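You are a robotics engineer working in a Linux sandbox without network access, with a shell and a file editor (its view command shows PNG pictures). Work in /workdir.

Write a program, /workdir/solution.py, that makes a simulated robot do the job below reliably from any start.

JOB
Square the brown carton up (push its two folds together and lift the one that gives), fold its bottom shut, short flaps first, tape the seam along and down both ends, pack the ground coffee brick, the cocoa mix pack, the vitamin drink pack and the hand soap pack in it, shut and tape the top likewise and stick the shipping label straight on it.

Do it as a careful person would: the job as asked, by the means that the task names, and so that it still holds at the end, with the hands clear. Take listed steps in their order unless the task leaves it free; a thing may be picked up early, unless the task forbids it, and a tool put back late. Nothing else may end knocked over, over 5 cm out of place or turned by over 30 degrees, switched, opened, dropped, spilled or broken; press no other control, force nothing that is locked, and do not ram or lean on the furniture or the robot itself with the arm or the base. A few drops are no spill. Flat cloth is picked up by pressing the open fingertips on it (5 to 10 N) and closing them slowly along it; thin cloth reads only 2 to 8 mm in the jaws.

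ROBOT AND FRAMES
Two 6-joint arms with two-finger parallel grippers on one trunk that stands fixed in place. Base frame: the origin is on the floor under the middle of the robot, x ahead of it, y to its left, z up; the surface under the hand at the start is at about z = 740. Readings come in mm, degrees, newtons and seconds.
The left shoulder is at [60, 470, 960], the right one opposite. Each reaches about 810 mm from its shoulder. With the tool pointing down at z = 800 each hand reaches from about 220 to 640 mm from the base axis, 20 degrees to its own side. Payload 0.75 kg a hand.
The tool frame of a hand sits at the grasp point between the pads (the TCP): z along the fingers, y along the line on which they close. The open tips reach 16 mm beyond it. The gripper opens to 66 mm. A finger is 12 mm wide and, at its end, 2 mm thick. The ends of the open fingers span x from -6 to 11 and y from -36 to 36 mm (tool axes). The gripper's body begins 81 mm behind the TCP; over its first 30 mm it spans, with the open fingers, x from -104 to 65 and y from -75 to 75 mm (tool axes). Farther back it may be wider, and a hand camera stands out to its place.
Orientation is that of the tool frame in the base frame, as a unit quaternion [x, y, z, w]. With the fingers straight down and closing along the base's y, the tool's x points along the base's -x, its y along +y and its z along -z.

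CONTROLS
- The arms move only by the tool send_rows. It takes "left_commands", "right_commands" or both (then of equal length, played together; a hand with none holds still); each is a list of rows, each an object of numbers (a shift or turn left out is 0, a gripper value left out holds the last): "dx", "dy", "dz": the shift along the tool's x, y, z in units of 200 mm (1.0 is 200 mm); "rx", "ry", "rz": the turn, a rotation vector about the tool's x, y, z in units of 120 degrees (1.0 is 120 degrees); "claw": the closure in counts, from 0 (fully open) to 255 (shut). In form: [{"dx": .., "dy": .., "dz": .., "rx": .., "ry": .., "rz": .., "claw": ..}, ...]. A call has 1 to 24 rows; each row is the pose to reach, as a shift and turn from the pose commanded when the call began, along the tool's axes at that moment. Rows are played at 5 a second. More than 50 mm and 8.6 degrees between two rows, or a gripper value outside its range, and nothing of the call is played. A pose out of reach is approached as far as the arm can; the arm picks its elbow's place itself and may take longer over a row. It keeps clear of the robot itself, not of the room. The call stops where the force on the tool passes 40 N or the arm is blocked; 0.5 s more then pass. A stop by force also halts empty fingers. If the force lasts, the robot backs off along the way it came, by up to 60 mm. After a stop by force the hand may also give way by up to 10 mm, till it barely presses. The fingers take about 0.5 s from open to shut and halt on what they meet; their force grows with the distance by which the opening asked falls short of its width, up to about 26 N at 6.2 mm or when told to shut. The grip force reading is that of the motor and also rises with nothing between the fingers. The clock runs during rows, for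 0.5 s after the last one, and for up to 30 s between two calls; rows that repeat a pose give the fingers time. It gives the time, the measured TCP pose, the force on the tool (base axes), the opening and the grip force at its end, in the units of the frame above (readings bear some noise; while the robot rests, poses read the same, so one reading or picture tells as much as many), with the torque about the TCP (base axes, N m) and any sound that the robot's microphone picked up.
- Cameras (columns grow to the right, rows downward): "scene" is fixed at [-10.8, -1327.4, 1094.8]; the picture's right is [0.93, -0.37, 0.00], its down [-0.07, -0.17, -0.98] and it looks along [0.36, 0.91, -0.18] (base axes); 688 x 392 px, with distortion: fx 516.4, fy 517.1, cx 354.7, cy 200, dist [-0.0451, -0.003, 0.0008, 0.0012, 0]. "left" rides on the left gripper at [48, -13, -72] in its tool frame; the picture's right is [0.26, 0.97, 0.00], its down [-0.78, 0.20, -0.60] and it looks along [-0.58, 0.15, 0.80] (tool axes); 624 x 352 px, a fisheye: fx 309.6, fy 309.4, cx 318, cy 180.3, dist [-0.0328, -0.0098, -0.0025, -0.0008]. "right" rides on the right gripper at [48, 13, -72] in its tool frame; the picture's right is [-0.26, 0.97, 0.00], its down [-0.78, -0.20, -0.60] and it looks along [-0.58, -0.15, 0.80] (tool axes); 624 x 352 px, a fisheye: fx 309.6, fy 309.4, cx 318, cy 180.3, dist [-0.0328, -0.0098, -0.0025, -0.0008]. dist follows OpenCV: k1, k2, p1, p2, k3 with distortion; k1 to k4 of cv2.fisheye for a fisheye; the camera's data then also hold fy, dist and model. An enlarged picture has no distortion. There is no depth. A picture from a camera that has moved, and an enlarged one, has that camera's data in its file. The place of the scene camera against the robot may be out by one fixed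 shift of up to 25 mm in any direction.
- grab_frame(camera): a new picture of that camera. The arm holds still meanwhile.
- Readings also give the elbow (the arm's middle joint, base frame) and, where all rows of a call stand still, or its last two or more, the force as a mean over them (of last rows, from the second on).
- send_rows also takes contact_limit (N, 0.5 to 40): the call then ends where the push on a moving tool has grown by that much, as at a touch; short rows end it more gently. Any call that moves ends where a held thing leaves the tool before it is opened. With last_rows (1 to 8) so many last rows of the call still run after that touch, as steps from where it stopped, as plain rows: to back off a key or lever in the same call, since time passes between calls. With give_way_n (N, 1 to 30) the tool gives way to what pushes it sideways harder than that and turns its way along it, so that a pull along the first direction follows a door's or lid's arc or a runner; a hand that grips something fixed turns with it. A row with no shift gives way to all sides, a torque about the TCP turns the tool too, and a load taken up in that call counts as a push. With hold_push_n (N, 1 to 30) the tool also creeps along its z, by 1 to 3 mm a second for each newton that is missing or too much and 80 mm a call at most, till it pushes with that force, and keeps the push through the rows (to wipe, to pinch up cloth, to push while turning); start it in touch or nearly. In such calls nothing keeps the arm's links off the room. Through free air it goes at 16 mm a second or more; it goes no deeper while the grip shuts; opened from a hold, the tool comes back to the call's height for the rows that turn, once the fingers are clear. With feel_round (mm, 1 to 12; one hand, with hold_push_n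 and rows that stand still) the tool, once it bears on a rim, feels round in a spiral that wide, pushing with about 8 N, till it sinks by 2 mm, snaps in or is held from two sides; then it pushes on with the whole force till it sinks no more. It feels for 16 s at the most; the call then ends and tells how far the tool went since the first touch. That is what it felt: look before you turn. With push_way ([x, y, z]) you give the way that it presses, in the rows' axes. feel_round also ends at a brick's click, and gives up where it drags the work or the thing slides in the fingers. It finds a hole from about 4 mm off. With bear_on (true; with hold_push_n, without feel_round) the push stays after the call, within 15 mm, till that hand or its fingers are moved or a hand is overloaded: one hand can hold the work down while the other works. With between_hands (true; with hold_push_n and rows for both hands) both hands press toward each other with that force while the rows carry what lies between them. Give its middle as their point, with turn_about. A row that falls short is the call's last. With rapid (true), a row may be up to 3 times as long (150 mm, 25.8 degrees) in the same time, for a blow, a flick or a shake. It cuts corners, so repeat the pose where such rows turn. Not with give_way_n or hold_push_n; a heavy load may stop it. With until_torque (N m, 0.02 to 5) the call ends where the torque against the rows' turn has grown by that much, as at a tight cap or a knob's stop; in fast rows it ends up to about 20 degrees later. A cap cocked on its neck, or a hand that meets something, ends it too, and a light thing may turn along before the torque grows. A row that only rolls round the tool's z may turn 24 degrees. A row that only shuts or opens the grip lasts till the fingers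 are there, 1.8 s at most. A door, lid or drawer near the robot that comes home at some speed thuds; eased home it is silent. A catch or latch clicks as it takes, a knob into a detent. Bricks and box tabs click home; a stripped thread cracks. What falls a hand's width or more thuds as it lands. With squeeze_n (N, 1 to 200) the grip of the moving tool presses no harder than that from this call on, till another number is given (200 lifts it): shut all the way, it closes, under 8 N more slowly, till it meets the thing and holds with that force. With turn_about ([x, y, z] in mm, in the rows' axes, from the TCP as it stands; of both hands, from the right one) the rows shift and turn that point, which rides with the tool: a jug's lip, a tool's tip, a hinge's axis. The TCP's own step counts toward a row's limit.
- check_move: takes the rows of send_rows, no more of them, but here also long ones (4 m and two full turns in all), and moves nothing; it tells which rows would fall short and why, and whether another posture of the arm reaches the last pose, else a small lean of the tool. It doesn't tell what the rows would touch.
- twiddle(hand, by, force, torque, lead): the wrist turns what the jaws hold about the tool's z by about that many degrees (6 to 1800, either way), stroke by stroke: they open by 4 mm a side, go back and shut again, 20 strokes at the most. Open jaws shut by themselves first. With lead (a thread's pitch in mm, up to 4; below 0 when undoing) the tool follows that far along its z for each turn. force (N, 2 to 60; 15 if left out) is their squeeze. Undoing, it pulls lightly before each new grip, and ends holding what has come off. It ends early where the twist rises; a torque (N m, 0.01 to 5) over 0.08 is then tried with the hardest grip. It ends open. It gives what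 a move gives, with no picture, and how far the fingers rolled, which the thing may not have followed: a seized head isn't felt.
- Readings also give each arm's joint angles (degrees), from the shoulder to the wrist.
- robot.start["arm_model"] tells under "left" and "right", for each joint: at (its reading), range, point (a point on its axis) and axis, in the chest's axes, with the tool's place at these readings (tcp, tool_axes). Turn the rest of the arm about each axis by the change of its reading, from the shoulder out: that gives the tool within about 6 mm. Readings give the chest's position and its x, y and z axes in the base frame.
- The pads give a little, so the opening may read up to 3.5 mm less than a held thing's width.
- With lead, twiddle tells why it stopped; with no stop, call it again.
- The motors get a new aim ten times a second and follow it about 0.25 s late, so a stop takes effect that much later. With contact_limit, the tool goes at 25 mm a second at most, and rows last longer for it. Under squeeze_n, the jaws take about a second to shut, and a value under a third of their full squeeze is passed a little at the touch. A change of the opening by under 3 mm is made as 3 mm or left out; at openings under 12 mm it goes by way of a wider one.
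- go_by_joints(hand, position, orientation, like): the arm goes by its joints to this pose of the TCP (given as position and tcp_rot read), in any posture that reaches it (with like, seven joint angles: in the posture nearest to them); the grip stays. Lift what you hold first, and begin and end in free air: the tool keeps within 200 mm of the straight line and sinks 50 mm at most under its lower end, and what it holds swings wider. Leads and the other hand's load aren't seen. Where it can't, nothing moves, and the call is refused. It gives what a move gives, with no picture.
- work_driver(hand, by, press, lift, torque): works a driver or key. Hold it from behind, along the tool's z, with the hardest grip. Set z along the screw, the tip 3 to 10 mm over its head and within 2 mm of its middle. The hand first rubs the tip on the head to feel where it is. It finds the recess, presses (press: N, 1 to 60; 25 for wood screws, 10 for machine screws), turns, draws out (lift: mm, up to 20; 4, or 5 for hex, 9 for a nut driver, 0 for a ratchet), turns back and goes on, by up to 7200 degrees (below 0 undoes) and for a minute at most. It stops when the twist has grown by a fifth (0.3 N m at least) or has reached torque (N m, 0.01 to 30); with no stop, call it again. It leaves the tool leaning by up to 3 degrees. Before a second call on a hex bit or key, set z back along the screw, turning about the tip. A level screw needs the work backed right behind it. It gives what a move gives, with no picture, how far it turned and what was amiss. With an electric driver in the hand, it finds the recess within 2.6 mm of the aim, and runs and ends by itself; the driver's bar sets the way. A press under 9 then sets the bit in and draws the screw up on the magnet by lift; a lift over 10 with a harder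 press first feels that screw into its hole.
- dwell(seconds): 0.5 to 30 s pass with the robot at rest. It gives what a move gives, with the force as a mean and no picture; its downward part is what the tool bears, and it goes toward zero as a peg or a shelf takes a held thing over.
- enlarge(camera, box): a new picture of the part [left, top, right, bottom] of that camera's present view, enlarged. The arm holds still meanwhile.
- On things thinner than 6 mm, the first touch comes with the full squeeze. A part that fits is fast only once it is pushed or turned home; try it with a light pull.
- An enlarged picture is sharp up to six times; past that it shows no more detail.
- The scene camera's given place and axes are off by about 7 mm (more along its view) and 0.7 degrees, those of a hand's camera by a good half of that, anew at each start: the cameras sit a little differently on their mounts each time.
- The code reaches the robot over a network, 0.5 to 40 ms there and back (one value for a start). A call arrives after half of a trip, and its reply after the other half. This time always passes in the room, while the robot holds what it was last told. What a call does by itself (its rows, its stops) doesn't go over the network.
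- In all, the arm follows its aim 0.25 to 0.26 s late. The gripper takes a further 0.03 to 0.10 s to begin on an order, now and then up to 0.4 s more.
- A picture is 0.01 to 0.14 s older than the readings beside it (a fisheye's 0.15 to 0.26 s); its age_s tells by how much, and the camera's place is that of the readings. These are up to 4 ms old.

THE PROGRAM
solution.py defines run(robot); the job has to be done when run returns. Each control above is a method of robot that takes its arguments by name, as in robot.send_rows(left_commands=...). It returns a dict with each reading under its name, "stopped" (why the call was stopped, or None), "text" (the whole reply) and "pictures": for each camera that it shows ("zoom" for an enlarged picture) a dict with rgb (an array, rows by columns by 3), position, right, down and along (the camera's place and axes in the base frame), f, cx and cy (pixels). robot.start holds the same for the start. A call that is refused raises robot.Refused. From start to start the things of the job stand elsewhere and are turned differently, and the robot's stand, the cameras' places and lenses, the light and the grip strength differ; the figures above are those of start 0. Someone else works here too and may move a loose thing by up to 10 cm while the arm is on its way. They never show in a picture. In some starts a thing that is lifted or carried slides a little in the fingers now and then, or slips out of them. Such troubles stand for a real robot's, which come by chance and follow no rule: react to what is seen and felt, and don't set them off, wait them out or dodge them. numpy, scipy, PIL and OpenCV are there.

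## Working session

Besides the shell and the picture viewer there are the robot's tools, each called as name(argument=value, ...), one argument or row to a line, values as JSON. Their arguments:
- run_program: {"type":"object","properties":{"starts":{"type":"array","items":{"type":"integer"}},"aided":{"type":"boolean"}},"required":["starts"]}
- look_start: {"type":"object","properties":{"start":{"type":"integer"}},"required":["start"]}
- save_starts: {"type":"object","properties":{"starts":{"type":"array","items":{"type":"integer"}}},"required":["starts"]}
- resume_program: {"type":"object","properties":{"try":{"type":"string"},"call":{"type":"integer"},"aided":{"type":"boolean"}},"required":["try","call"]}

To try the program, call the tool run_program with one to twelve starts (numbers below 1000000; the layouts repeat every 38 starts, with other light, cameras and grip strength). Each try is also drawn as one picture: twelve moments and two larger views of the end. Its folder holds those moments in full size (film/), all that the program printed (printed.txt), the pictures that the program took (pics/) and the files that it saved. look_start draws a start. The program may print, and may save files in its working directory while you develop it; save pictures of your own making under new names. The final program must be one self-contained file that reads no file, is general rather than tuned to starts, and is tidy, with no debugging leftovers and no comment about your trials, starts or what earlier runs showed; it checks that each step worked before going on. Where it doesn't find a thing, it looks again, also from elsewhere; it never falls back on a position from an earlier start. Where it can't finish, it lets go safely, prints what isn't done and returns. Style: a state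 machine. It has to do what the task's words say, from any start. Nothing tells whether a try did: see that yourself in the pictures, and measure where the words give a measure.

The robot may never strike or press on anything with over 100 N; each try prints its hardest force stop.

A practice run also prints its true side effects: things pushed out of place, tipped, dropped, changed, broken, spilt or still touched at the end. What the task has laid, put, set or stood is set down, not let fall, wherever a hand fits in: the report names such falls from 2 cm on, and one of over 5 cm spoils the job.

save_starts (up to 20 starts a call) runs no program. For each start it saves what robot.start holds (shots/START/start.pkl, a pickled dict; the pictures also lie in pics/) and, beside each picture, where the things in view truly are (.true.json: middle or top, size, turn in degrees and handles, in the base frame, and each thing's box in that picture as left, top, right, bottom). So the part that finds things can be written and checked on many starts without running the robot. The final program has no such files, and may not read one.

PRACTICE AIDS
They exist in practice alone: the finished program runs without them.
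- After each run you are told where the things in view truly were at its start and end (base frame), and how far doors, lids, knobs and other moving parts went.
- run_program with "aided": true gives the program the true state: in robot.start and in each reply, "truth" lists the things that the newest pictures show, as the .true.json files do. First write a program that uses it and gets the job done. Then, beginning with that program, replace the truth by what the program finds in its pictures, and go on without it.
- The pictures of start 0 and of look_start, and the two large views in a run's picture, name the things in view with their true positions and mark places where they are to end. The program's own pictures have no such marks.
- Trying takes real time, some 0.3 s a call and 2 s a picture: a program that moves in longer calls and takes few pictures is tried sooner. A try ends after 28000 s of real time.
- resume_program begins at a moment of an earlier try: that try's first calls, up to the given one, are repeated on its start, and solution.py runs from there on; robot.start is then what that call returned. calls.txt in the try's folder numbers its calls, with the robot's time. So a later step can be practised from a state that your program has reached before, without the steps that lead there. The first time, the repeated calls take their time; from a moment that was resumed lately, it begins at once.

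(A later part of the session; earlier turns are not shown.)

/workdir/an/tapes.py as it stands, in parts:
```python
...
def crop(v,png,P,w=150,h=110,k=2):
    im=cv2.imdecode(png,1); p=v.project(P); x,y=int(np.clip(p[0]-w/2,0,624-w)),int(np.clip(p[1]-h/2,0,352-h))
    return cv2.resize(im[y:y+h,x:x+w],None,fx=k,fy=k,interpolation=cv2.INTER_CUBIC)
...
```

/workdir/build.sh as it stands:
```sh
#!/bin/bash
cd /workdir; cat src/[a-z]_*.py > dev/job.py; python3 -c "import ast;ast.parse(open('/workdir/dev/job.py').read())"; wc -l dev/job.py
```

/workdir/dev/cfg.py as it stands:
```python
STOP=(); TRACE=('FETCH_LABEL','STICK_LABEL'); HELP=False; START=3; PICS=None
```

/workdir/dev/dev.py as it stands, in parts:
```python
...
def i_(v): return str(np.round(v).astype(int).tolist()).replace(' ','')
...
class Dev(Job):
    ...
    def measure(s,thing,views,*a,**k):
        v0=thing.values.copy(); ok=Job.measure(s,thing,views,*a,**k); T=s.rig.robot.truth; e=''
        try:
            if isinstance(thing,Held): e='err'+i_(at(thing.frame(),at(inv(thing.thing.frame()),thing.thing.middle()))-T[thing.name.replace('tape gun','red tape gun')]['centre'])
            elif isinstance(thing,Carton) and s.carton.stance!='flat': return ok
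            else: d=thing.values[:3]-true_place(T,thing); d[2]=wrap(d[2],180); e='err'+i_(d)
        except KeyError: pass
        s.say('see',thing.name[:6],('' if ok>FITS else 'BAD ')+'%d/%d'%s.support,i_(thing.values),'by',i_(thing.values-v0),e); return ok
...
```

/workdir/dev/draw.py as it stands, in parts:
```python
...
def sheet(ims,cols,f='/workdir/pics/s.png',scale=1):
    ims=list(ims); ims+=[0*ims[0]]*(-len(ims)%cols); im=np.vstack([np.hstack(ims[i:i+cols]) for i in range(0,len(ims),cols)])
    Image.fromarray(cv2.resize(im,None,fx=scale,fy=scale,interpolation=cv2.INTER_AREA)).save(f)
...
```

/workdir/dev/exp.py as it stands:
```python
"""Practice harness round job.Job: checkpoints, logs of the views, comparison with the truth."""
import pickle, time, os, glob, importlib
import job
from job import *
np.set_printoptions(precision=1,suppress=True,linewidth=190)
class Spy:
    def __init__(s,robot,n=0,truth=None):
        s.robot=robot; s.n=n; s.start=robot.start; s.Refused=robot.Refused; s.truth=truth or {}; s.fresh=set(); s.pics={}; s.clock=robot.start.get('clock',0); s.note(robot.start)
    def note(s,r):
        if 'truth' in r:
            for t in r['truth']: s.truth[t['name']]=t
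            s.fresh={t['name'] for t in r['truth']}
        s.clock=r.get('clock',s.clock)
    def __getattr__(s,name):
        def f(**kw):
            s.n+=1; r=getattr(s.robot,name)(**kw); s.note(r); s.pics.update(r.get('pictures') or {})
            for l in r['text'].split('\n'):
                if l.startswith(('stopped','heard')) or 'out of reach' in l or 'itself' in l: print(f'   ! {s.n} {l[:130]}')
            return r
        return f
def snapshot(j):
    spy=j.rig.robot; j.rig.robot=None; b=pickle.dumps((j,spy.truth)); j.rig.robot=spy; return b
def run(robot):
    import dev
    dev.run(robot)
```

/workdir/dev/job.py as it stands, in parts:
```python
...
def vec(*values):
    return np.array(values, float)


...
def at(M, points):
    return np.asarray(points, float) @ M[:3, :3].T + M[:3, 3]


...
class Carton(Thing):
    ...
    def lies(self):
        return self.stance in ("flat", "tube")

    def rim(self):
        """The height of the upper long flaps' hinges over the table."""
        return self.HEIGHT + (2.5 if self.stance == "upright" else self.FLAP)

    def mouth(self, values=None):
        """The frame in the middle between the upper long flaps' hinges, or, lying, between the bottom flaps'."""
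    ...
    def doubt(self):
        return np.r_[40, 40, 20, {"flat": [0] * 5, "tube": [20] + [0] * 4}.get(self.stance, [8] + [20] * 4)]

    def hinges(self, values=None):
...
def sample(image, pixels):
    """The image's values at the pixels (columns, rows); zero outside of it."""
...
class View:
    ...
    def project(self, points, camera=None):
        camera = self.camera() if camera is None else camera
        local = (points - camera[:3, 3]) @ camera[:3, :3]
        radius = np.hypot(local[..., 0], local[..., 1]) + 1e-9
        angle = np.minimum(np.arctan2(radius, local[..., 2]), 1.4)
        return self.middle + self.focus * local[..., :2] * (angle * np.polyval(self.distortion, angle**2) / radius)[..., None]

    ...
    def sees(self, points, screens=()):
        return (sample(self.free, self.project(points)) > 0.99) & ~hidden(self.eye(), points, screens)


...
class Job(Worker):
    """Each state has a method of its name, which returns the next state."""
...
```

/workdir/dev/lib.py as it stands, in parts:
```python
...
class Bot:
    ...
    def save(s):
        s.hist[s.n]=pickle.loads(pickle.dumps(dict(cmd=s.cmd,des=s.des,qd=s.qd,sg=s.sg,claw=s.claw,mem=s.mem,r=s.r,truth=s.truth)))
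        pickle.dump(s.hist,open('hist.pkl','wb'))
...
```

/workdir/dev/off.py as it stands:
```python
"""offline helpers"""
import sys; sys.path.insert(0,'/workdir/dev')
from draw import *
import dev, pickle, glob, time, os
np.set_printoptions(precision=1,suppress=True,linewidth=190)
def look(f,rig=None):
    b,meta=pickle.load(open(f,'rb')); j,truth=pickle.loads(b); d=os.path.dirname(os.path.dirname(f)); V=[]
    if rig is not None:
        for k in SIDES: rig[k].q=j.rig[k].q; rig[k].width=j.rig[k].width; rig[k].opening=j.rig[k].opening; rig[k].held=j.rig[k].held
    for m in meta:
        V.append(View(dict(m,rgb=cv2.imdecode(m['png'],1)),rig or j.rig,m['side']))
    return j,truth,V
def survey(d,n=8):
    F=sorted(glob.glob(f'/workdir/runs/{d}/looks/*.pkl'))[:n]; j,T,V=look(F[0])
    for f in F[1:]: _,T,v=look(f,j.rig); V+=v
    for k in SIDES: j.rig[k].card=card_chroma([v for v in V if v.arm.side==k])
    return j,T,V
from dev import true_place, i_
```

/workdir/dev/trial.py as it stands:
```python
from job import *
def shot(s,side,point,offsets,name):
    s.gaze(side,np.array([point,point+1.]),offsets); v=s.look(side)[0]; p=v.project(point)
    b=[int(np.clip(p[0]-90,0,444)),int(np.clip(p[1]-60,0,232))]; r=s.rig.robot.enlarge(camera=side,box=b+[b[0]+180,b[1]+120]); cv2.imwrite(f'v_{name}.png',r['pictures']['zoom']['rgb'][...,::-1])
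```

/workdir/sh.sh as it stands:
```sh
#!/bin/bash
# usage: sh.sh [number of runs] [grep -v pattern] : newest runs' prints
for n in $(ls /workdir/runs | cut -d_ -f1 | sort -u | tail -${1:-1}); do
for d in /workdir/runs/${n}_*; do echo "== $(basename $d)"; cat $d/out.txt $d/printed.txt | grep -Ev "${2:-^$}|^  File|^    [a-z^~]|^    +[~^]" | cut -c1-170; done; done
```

resume_program(
  try="088_start3",
  call=546,
  aided=true,
)

```text
start 3: the program ran to its end; ended at 1131 s after 42 calls; force stops 0; side effects: none; picture: runs/089_start3/film.png
truly, at the start (base frame, mm): brown carton middle [420.0, -185.0, 742.0], turned -90.0 degrees; ground coffee brick middle [315.0, 70.0, 760.0], turned 140.0 degrees; brown carton inside top [375.0, -185.0, 818.0], turned -90.0 degrees; cocoa mix pack middle [320.0, 167.0, 758.0], turned -4.0 degrees; vitamin drink pack middle [447.0, -21.0, 755.0], turned -7.0 degrees; hand soap pack middle [457.0, 192.0, 755.0], turned -129.0 degrees; shipping label middle [545.0, 50.0, 815.0], turned -90.0 degrees; brown carton left wall middle [420.0, -150.0, 748.0], turned to 2.0 degrees (shut 90.0, open 0.0); brown carton left bottom flap middle [335.0, -150.0, 748.0], turned to 0.0 degrees (shut 90.0, open 0.0); brown carton front bottom flap middle [331.0, -185.0, 742.0], turned to 0.0 degrees (shut 90.0, open 0.0); brown carton left top flap middle [505.0, -150.0, 748.0], turned to 0.0 degrees (shut 90.0, open 0.0); brown carton front top flap middle [509.0, -185.0, 742.0], turned to 0.0 degrees (shut 90.0, open 0.0); brown carton back wall middle [420.0, -335.0, 751.0], turned to 178.0 degrees (shut 90.0, open 0.0); brown carton back bottom flap middle [331.0, -335.0, 751.0], turned to 0.0 degrees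 (shut 90.0, open 0.0); brown carton back top flap middle [509.0, -335.0, 751.0], turned to 0.0 degrees (shut 90.0, open 0.0); brown carton right wall middle [420.0, -370.0, 744.0], turned to 2.0 degrees (shut 90.0, open 0.0)
truly, at the end (base frame, mm): brown carton middle [387.0, -42.0, 792.0], turned -9.0 degrees; shipping label middle [385.0, -81.0, 845.0], turned -99.0 degrees; brown carton back top flap middle [374.0, -156.0, 843.0], turned to 89.9 degrees (shut 90.0, open 0.0); brown carton back wall middle [368.0, -194.0, 792.0], turned to 92.4 degrees (shut 90.0, open 0.0); brown carton right top flap middle [450.0, -131.0, 839.0], turned to 90.0 degrees (shut 90.0, open 0.0); red tape gun middle [442.0, -577.0, 769.0], turned 12.0 degrees; brown carton right wall middle [488.0, -136.0, 792.0], turned to 87.6 degrees (shut 90.0, open 0.0); brown carton left top flap middle [305.0, -105.0, 839.0], turned to 90.0 degrees (shut 90.0, open 0.0); brown carton front top flap middle [381.0, -79.0, 843.0], turned to 90.3 degrees (shut 90.0, open 0.0); brown carton back bottom flap middle [374.0, -156.0, 742.0], turned to 90.0 degrees (shut 90.0, open 0.0); brown carton left wall middle [267.0, -100.0, 792.0], turned to 87.6 degrees (shut 90.0, open 0.0)
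truly, parts that move: brown carton left wall turns from 90 (shut) to 0 (open) degrees: 2 at the start, 2 to 87.6 on the way, 87.6 at the end; brown carton left bottom flap turns from 90 (shut) to 0 (open) degrees: 0 at the start, 0 to 0 on the way, 0 at the end; brown carton front bottom flap turns from 90 (shut) to 0 (open) degrees: 0 at the start, 0 to 90 on the way, 90 at the end; brown carton left top flap turns from 90 (shut) to 0 (open) degrees: 0 at the start, 0 to 90 on the way, 90 at the end; brown carton front top flap turns from 90 (shut) to 0 (open) degrees: 0 at the start, 0 to 90.3 on the way, 90.3 at the end; brown carton back wall turns from 90 (shut) to 0 (open) degrees: 178 at the start, 92.4 to 178 on the way, 92.4 at the end; brown carton back bottom flap turns from 90 (shut) to 0 (open) degrees: 0 at the start, 0 to 90 on the way, 90 at the end; brown carton back top flap turns from 90 (shut) to 0 (open) degrees: 0 at the start, 0 to 90.2 on the way, 89.9 at the end
```

```bash
cd /workdir; ./sh.sh
```

```text
== 089_start3
0.4 from /workdir/runs/088_start3/ck/0546_FETCH_LABEL_t1054.pkl
546 t=1054 FETCH_LABEL
  547 r[94,-263,212] lag[0,1,2] F[-2,-1,-1] w66  label [138,153,-31] yaw 9 tilt 0 [-32,-30] box [379,-118,-9]
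  548 l[55,183,-8] lag[3,1,6] F[-1,3,2] w40  label [138,153,-31] yaw 9 tilt 0 [-32,-30] box [379,-118,-9]
  549 l[73,186,-17] lag[3,1,5] F[-3,2,3] w40  label [138,153,-31] yaw 9 tilt 0 [-32,-30] box [379,-118,-9]
  550 l[70,184,-21] lag[1,-1,1] F[0,2,2] w40  label [138,153,-31] yaw 9 tilt 0 [-32,-30] box [379,-118,-9]
  551 l[96,190,-27] lag[0,1,1] F[-3,3,1] w40  label [138,153,-31] yaw 9 tilt 0 [-32,-30] box [379,-118,-9]
  552 l[97,190,-23] lag[1,0,5] F[-8,5,8] w0  label [139,153,-26] yaw 9 tilt 0 [-31,-22] box [379,-118,-9]
  553 l[72,185,85] lag[0,0,-2] F[1,-1,-2] w0  label [104,148,57] yaw 9 tilt 38 [25,90] box [379,-118,-9]
553 t=1069 STICK_LABEL
  554 l[-12,42,94] lag[0,1,1] F[0,3,1] w0  label [18,0,65] yaw 0 tilt 41 [30,99] box [379,-118,-9]
  555 r[36,-23,204] lag[0,0,0] F[-4,-3,-2] w66  label [19,0,66] yaw 0 tilt 38 [33,98] box [379,-118,-9]
  557 see shippi 45/46 [0,-1,-1,1,0,0] by [0,-1,-1,1,0,0] err[0,-4,0]
  558 l[-11,43,93] lag[1,1,1] F[-2,6,1] w0  label [18,-1,65] yaw 0 tilt 38 [33,98] box [379,-118,-9]
  559 l[-34,42,21] lag[-1,0,-1] F[1,0,0] w0  label [4,-3,13] yaw 0 tilt 13 [-1,27] box [379,-118,-9]
  560 l[-37,43,9] lag[2,1,2] F[1,0,4] w0  label [3,-2,6] yaw 0 tilt 1 [-2,14] box [378,-117,-9]
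  561 r[31,48,34] lag[0,1,0] F[1,0,1] w0  label [3,-2,6] yaw 0 tilt 0 [-2,14] box [378,-117,-9]
  562 r[29,48,5] lag[-2,1,0] F[1,1,1] w0  label [3,-2,6] yaw 0 tilt 0 [-2,14] box [378,-117,-9]
  563 r[29,48,4] lag[-2,1,0] F[2,3,18] w0  label [3,-2,6] yaw 0 tilt 0 [-2,14] box [378,-117,-9]
  564 l[-40,44,12] lag[1,1,-2] F[2,-6,-4] w14  label [2,-2,4] yaw 0 tilt 0 [-2,9] box [378,-117,-9]
  565 l[-69,42,15] lag[0,0,-2] F[3,-5,-3] w14  label [2,-2,0] yaw 0 tilt 0 [-2,1] box [378,-117,-9]
  566 l[-109,44,74] lag[0,2,-3] F[1,-2,-2] w14  label [2,-2,0] yaw 0 tilt 0 [-2,1] box [378,-117,-9]
  567 l[81,333,261] lag[107,-175,45] F[4,-1,0] w14  label [2,-2,0] yaw 0 tilt 0 [-2,1] box [378,-117,-9]
  568 l[-31,512,211] lag[1,-2,-2] F[4,0,1] w14  label [2,-2,0] yaw 0 tilt 0 [-2,1] box [378,-117,-9]
  569 r[38,28,4] lag[-1,0,0] F[0,0,3] w0  label [2,-2,0] yaw 0 tilt 0 [-2,1] box [378,-117,-9]
  570 r[38,27,4] lag[-1,0,0] F[1,2,15] w0  label [2,-2,0] yaw 0 tilt 0 [-2,1] box [378,-117,-9]
  571 r[38,67,5] lag[-1,0,0] F[1,1,5] w0  label [2,-2,0] yaw 0 tilt 0 [-2,1] box [378,-117,-9]
  572 r[38,67,4] lag[-1,0,0] F[3,1,16] w0  label [2,-2,0] yaw 0 tilt 0 [-2,1] box [378,-117,-9]
  573 r[0,28,4] lag[-1,1,0] F[0,-1,6] w0  label [1,-2,0] yaw 0 tilt 0 [-2,1] box [378,-117,-9]
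  574 r[0,28,4] lag[-1,1,0] F[2,1,16] w0  label [1,-2,0] yaw 0 tilt 0 [-2,1] box [378,-117,-9]
  575 r[-1,68,5] lag[-1,1,0] F[-1,-2,5] w0  label [1,-2,0] yaw 0 tilt 0 [-2,1] box [378,-117,-9]
  576 r[0,68,4] lag[-1,1,0] F[0,-1,16] w0  label [1,-2,0] yaw 0 tilt 0 [-2,1] box [378,-117,-9]
  577 r[-40,27,5] lag[-3,0,1] F[0,-2,6] w0  label [1,-2,0] yaw 0 tilt 0 [-2,1] box [378,-117,-9]
  578 r[-40,27,4] lag[-2,0,-1] F[2,2,17] w0  label [1,-2,-1] yaw 0 tilt 0 [-2,-1] box [378,-117,-9]
  579 r[-40,67,5] lag[-2,0,0] F[1,-1,5] w0  label [1,-2,-1] yaw 0 tilt 0 [-2,-1] box [378,-117,-9]
  580 r[-40,67,5] lag[-2,0,0] F[2,1,18] w0  label [1,-2,-1] yaw 0 tilt 0 [-2,-1] box [378,-117,-9]
  581 r[-40,68,46] lag[-2,1,2] F[-1,0,-3] w0  label [1,-1,-1] yaw 0 tilt 0 [-2,-1] box [378,-118,-9]
581 t=1122 CHECK_LABEL
  584 inspected [377,-122,-8,91,71,79,91,120] err [-1,-3,1,-1,-19,-11,1,30] tilt 90
  587 see shippi 23/23 [383,-83,-9] by [0,0,-1] err[-2,-2,0]
```

```bash
cd /workdir; python3 -c "
from PIL import Image
im=Image.open('runs/089_start3/film.png'); print(im.size); w,h=im.size; im.crop((0,int(h*.6),w,h)).save('pics/s.png')"; ls runs/089_start3/film
```

```text
(1280, 1000)
00_1010s.png
01_1010s.png
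02_1063s.png
03_1063s.png
04_1063s.png
05_1063s.png
06_1119s.png
07_1119s.png
08_1119s.png
09_1119s.png
10_1131s.png
11_1131s.png
```

View /workdir/pics/s.png

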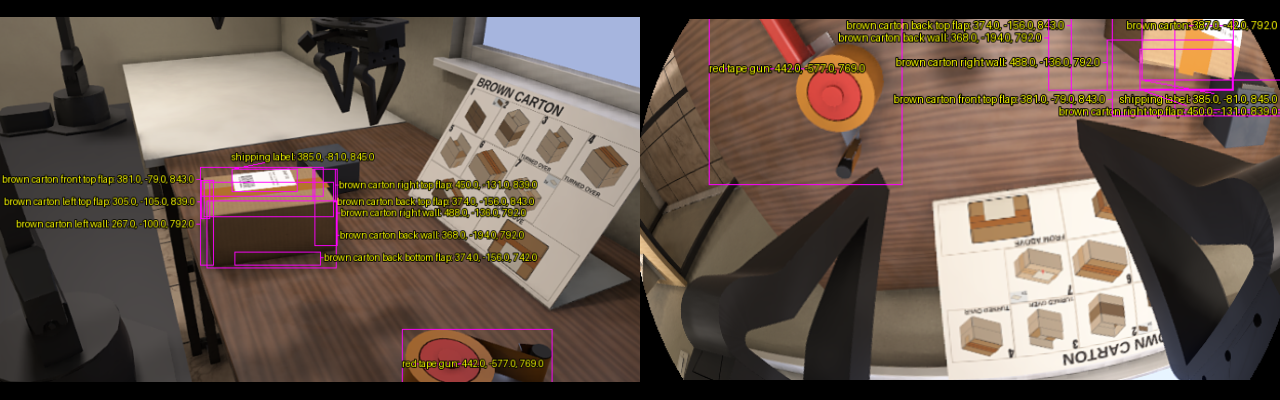

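```bash
cd /workdir; ls pics | head -40; python3 - <<'P'
import sys; sys.path.insert(0,'dev')
from off import *
j,T,V=look('runs/089_start3/looks/0587.pkl'); a=V[0].rgb.astype(np.uint8)
im=np.array(Image.open('runs/089_start3/film.png').convert('RGB'))[600:]; b=cv2.resize(im[185:305,930:1130][::-1,::-1],(624,352),interpolation=cv2.INTER_CUBIC)
sheet([a,b],2)
P
```

```text
lay.png
o.png
s.png
sheet_a.png
sheet_b.png
tab.png
```

View /workdir/pics/s.png

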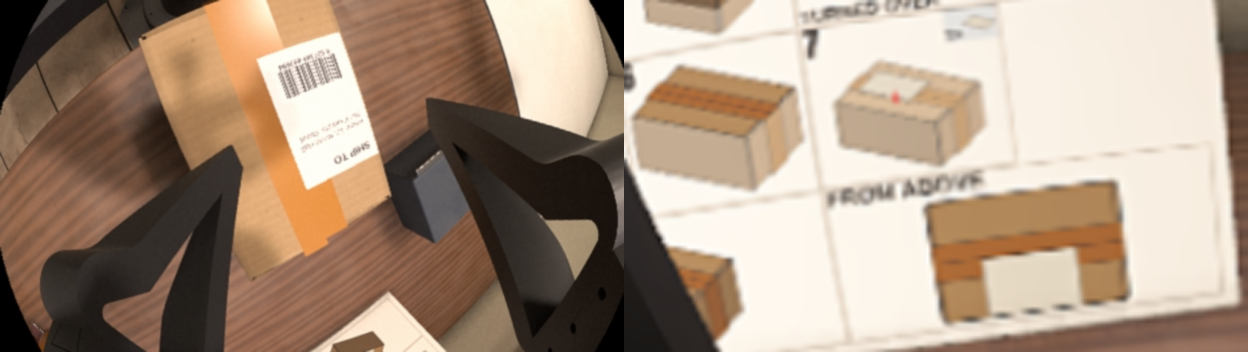

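```bash
cd /workdir; python3 - <<'P'
import sys; sys.path.insert(0,'an'); from sub import *
sub('b','''        return np.r_[40, 40, 20, {"flat": [0] * 5, "tube": [20] + [0] * 4}.get(self.stance, [8] + [20] * 4)]
''','''        if self.lies():
            return vec(40, 40, 20, 0 if self.stance == "flat" else 20, 0, 0, 0, 0)
        return np.r_[40, 40, 20, 6, [0] * 4 if self.shut() else [20] * 4]
''')
sub('b','''    def rim(self):''','''    def shut(self):
        return min(self.values[self.LEFT_FLAP:]) >= 90

    def rim(self):''')
P
./build.sh; cat > an/tp2.py <<'P'
import sys; sys.path.insert(0,'dev')
from dev import *
from off import look, overlay, sheet
def rect(v,M,e):
    if e: P=np.stack(np.meshgrid([e*114],np.arange(-80,80.),np.arange(10,-80,-1.),indexing='ij'),-1)[0].transpose(1,0,2)
    else: P=np.stack(np.meshgrid(np.arange(-120,120.,1.5),np.arange(-80,80,160/90),[2],indexing='ij'),-1)[:,:,0].transpose(1,0,2)
    P=at(M,P); c=sample(v.rgb,v.project(P)); c[~v.sees(P.reshape(-1,3)).reshape(P.shape[:2])]*=.5
    return cv2.resize(c.clip(0,255).astype(np.uint8),None,fx=1.3,fy=1.3)
rows=[]
for d in sys.argv[1:]:
    cks=sorted(glob.glob(d+'/ck/*')); ns=[int(os.path.basename(f)[:4]) for f in cks]+[9999]; row=[]
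    for i,f in enumerate(cks):
        if 'CHECK_TAPE' in f:
            L=[g for g in sorted(glob.glob(d+'/looks/*')) if ns[i]<int(os.path.basename(g)[:4])<=ns[i+1]][-3:]
            for g,e in zip(L,(1,-1,0)):
                j,T,V=look(g); c=j.carton; c.values[4:]=90; v0=c.values.copy(); sh=Job.measure(j,c,V,(12,7,4,3),plain=.15); print(g[5:],e,'%.2f'%sh,i_(c.values-v0)[:12])
                row.append(rect(V[0],c.mouth(),e))
    rows.append(np.hstack((row+[row[0]*0]*6)[:6]))
Image=__import__('PIL.Image').Image; Image.fromarray(np.vstack(rows)).save('pics/s.png')
P
python3 an/tp2.py runs/084_start{0,3,13}
```

```text
2308 dev/job.py
084_start0/looks/0327.pkl 1 0.58 [-9,4,0,1,0,
084_start0/looks/0330.pkl -1 0.72 [-8,3,2,1,0,
084_start0/looks/0333.pkl 0 0.64 [-13,3,1,-1,
084_start0/looks/0611.pkl 1 0.65 [-8,3,0,0,0,
084_start0/looks/0614.pkl -1 0.70 [-8,1,1,2,0,
084_start0/looks/0617.pkl 0 0.74 [-12,2,1,-1,
084_start3/looks/0267.pkl 1 0.69 [-1,-2,0,0,0
084_start3/looks/0270.pkl -1 0.85 [-1,-3,0,0,0
084_start3/looks/0273.pkl 0 0.70 [-2,-3,0,0,0
084_start3/looks/0524.pkl 1 0.73 [0,-1,0,0,0,
084_start3/looks/0527.pkl -1 0.81 [-2,-2,0,0,0
084_start3/looks/0530.pkl 0 0.85 [-3,-2,0,-1,
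084_start13/looks/0314.pkl 1 0.69 [-3,4,1,0,0,
084_start13/looks/0317.pkl -1 0.85 [-2,0,2,-1,0
084_start13/looks/0320.pkl 0 0.76 [-3,1,1,-1,0
084_start13/looks/0564.pkl 1 0.72 [-2,2,1,0,0,
084_start13/looks/0567.pkl -1 0.88 [-2,0,2,-1,0
084_start13/looks/0570.pkl 0 0.81 [-2,1,2,-1,0
```

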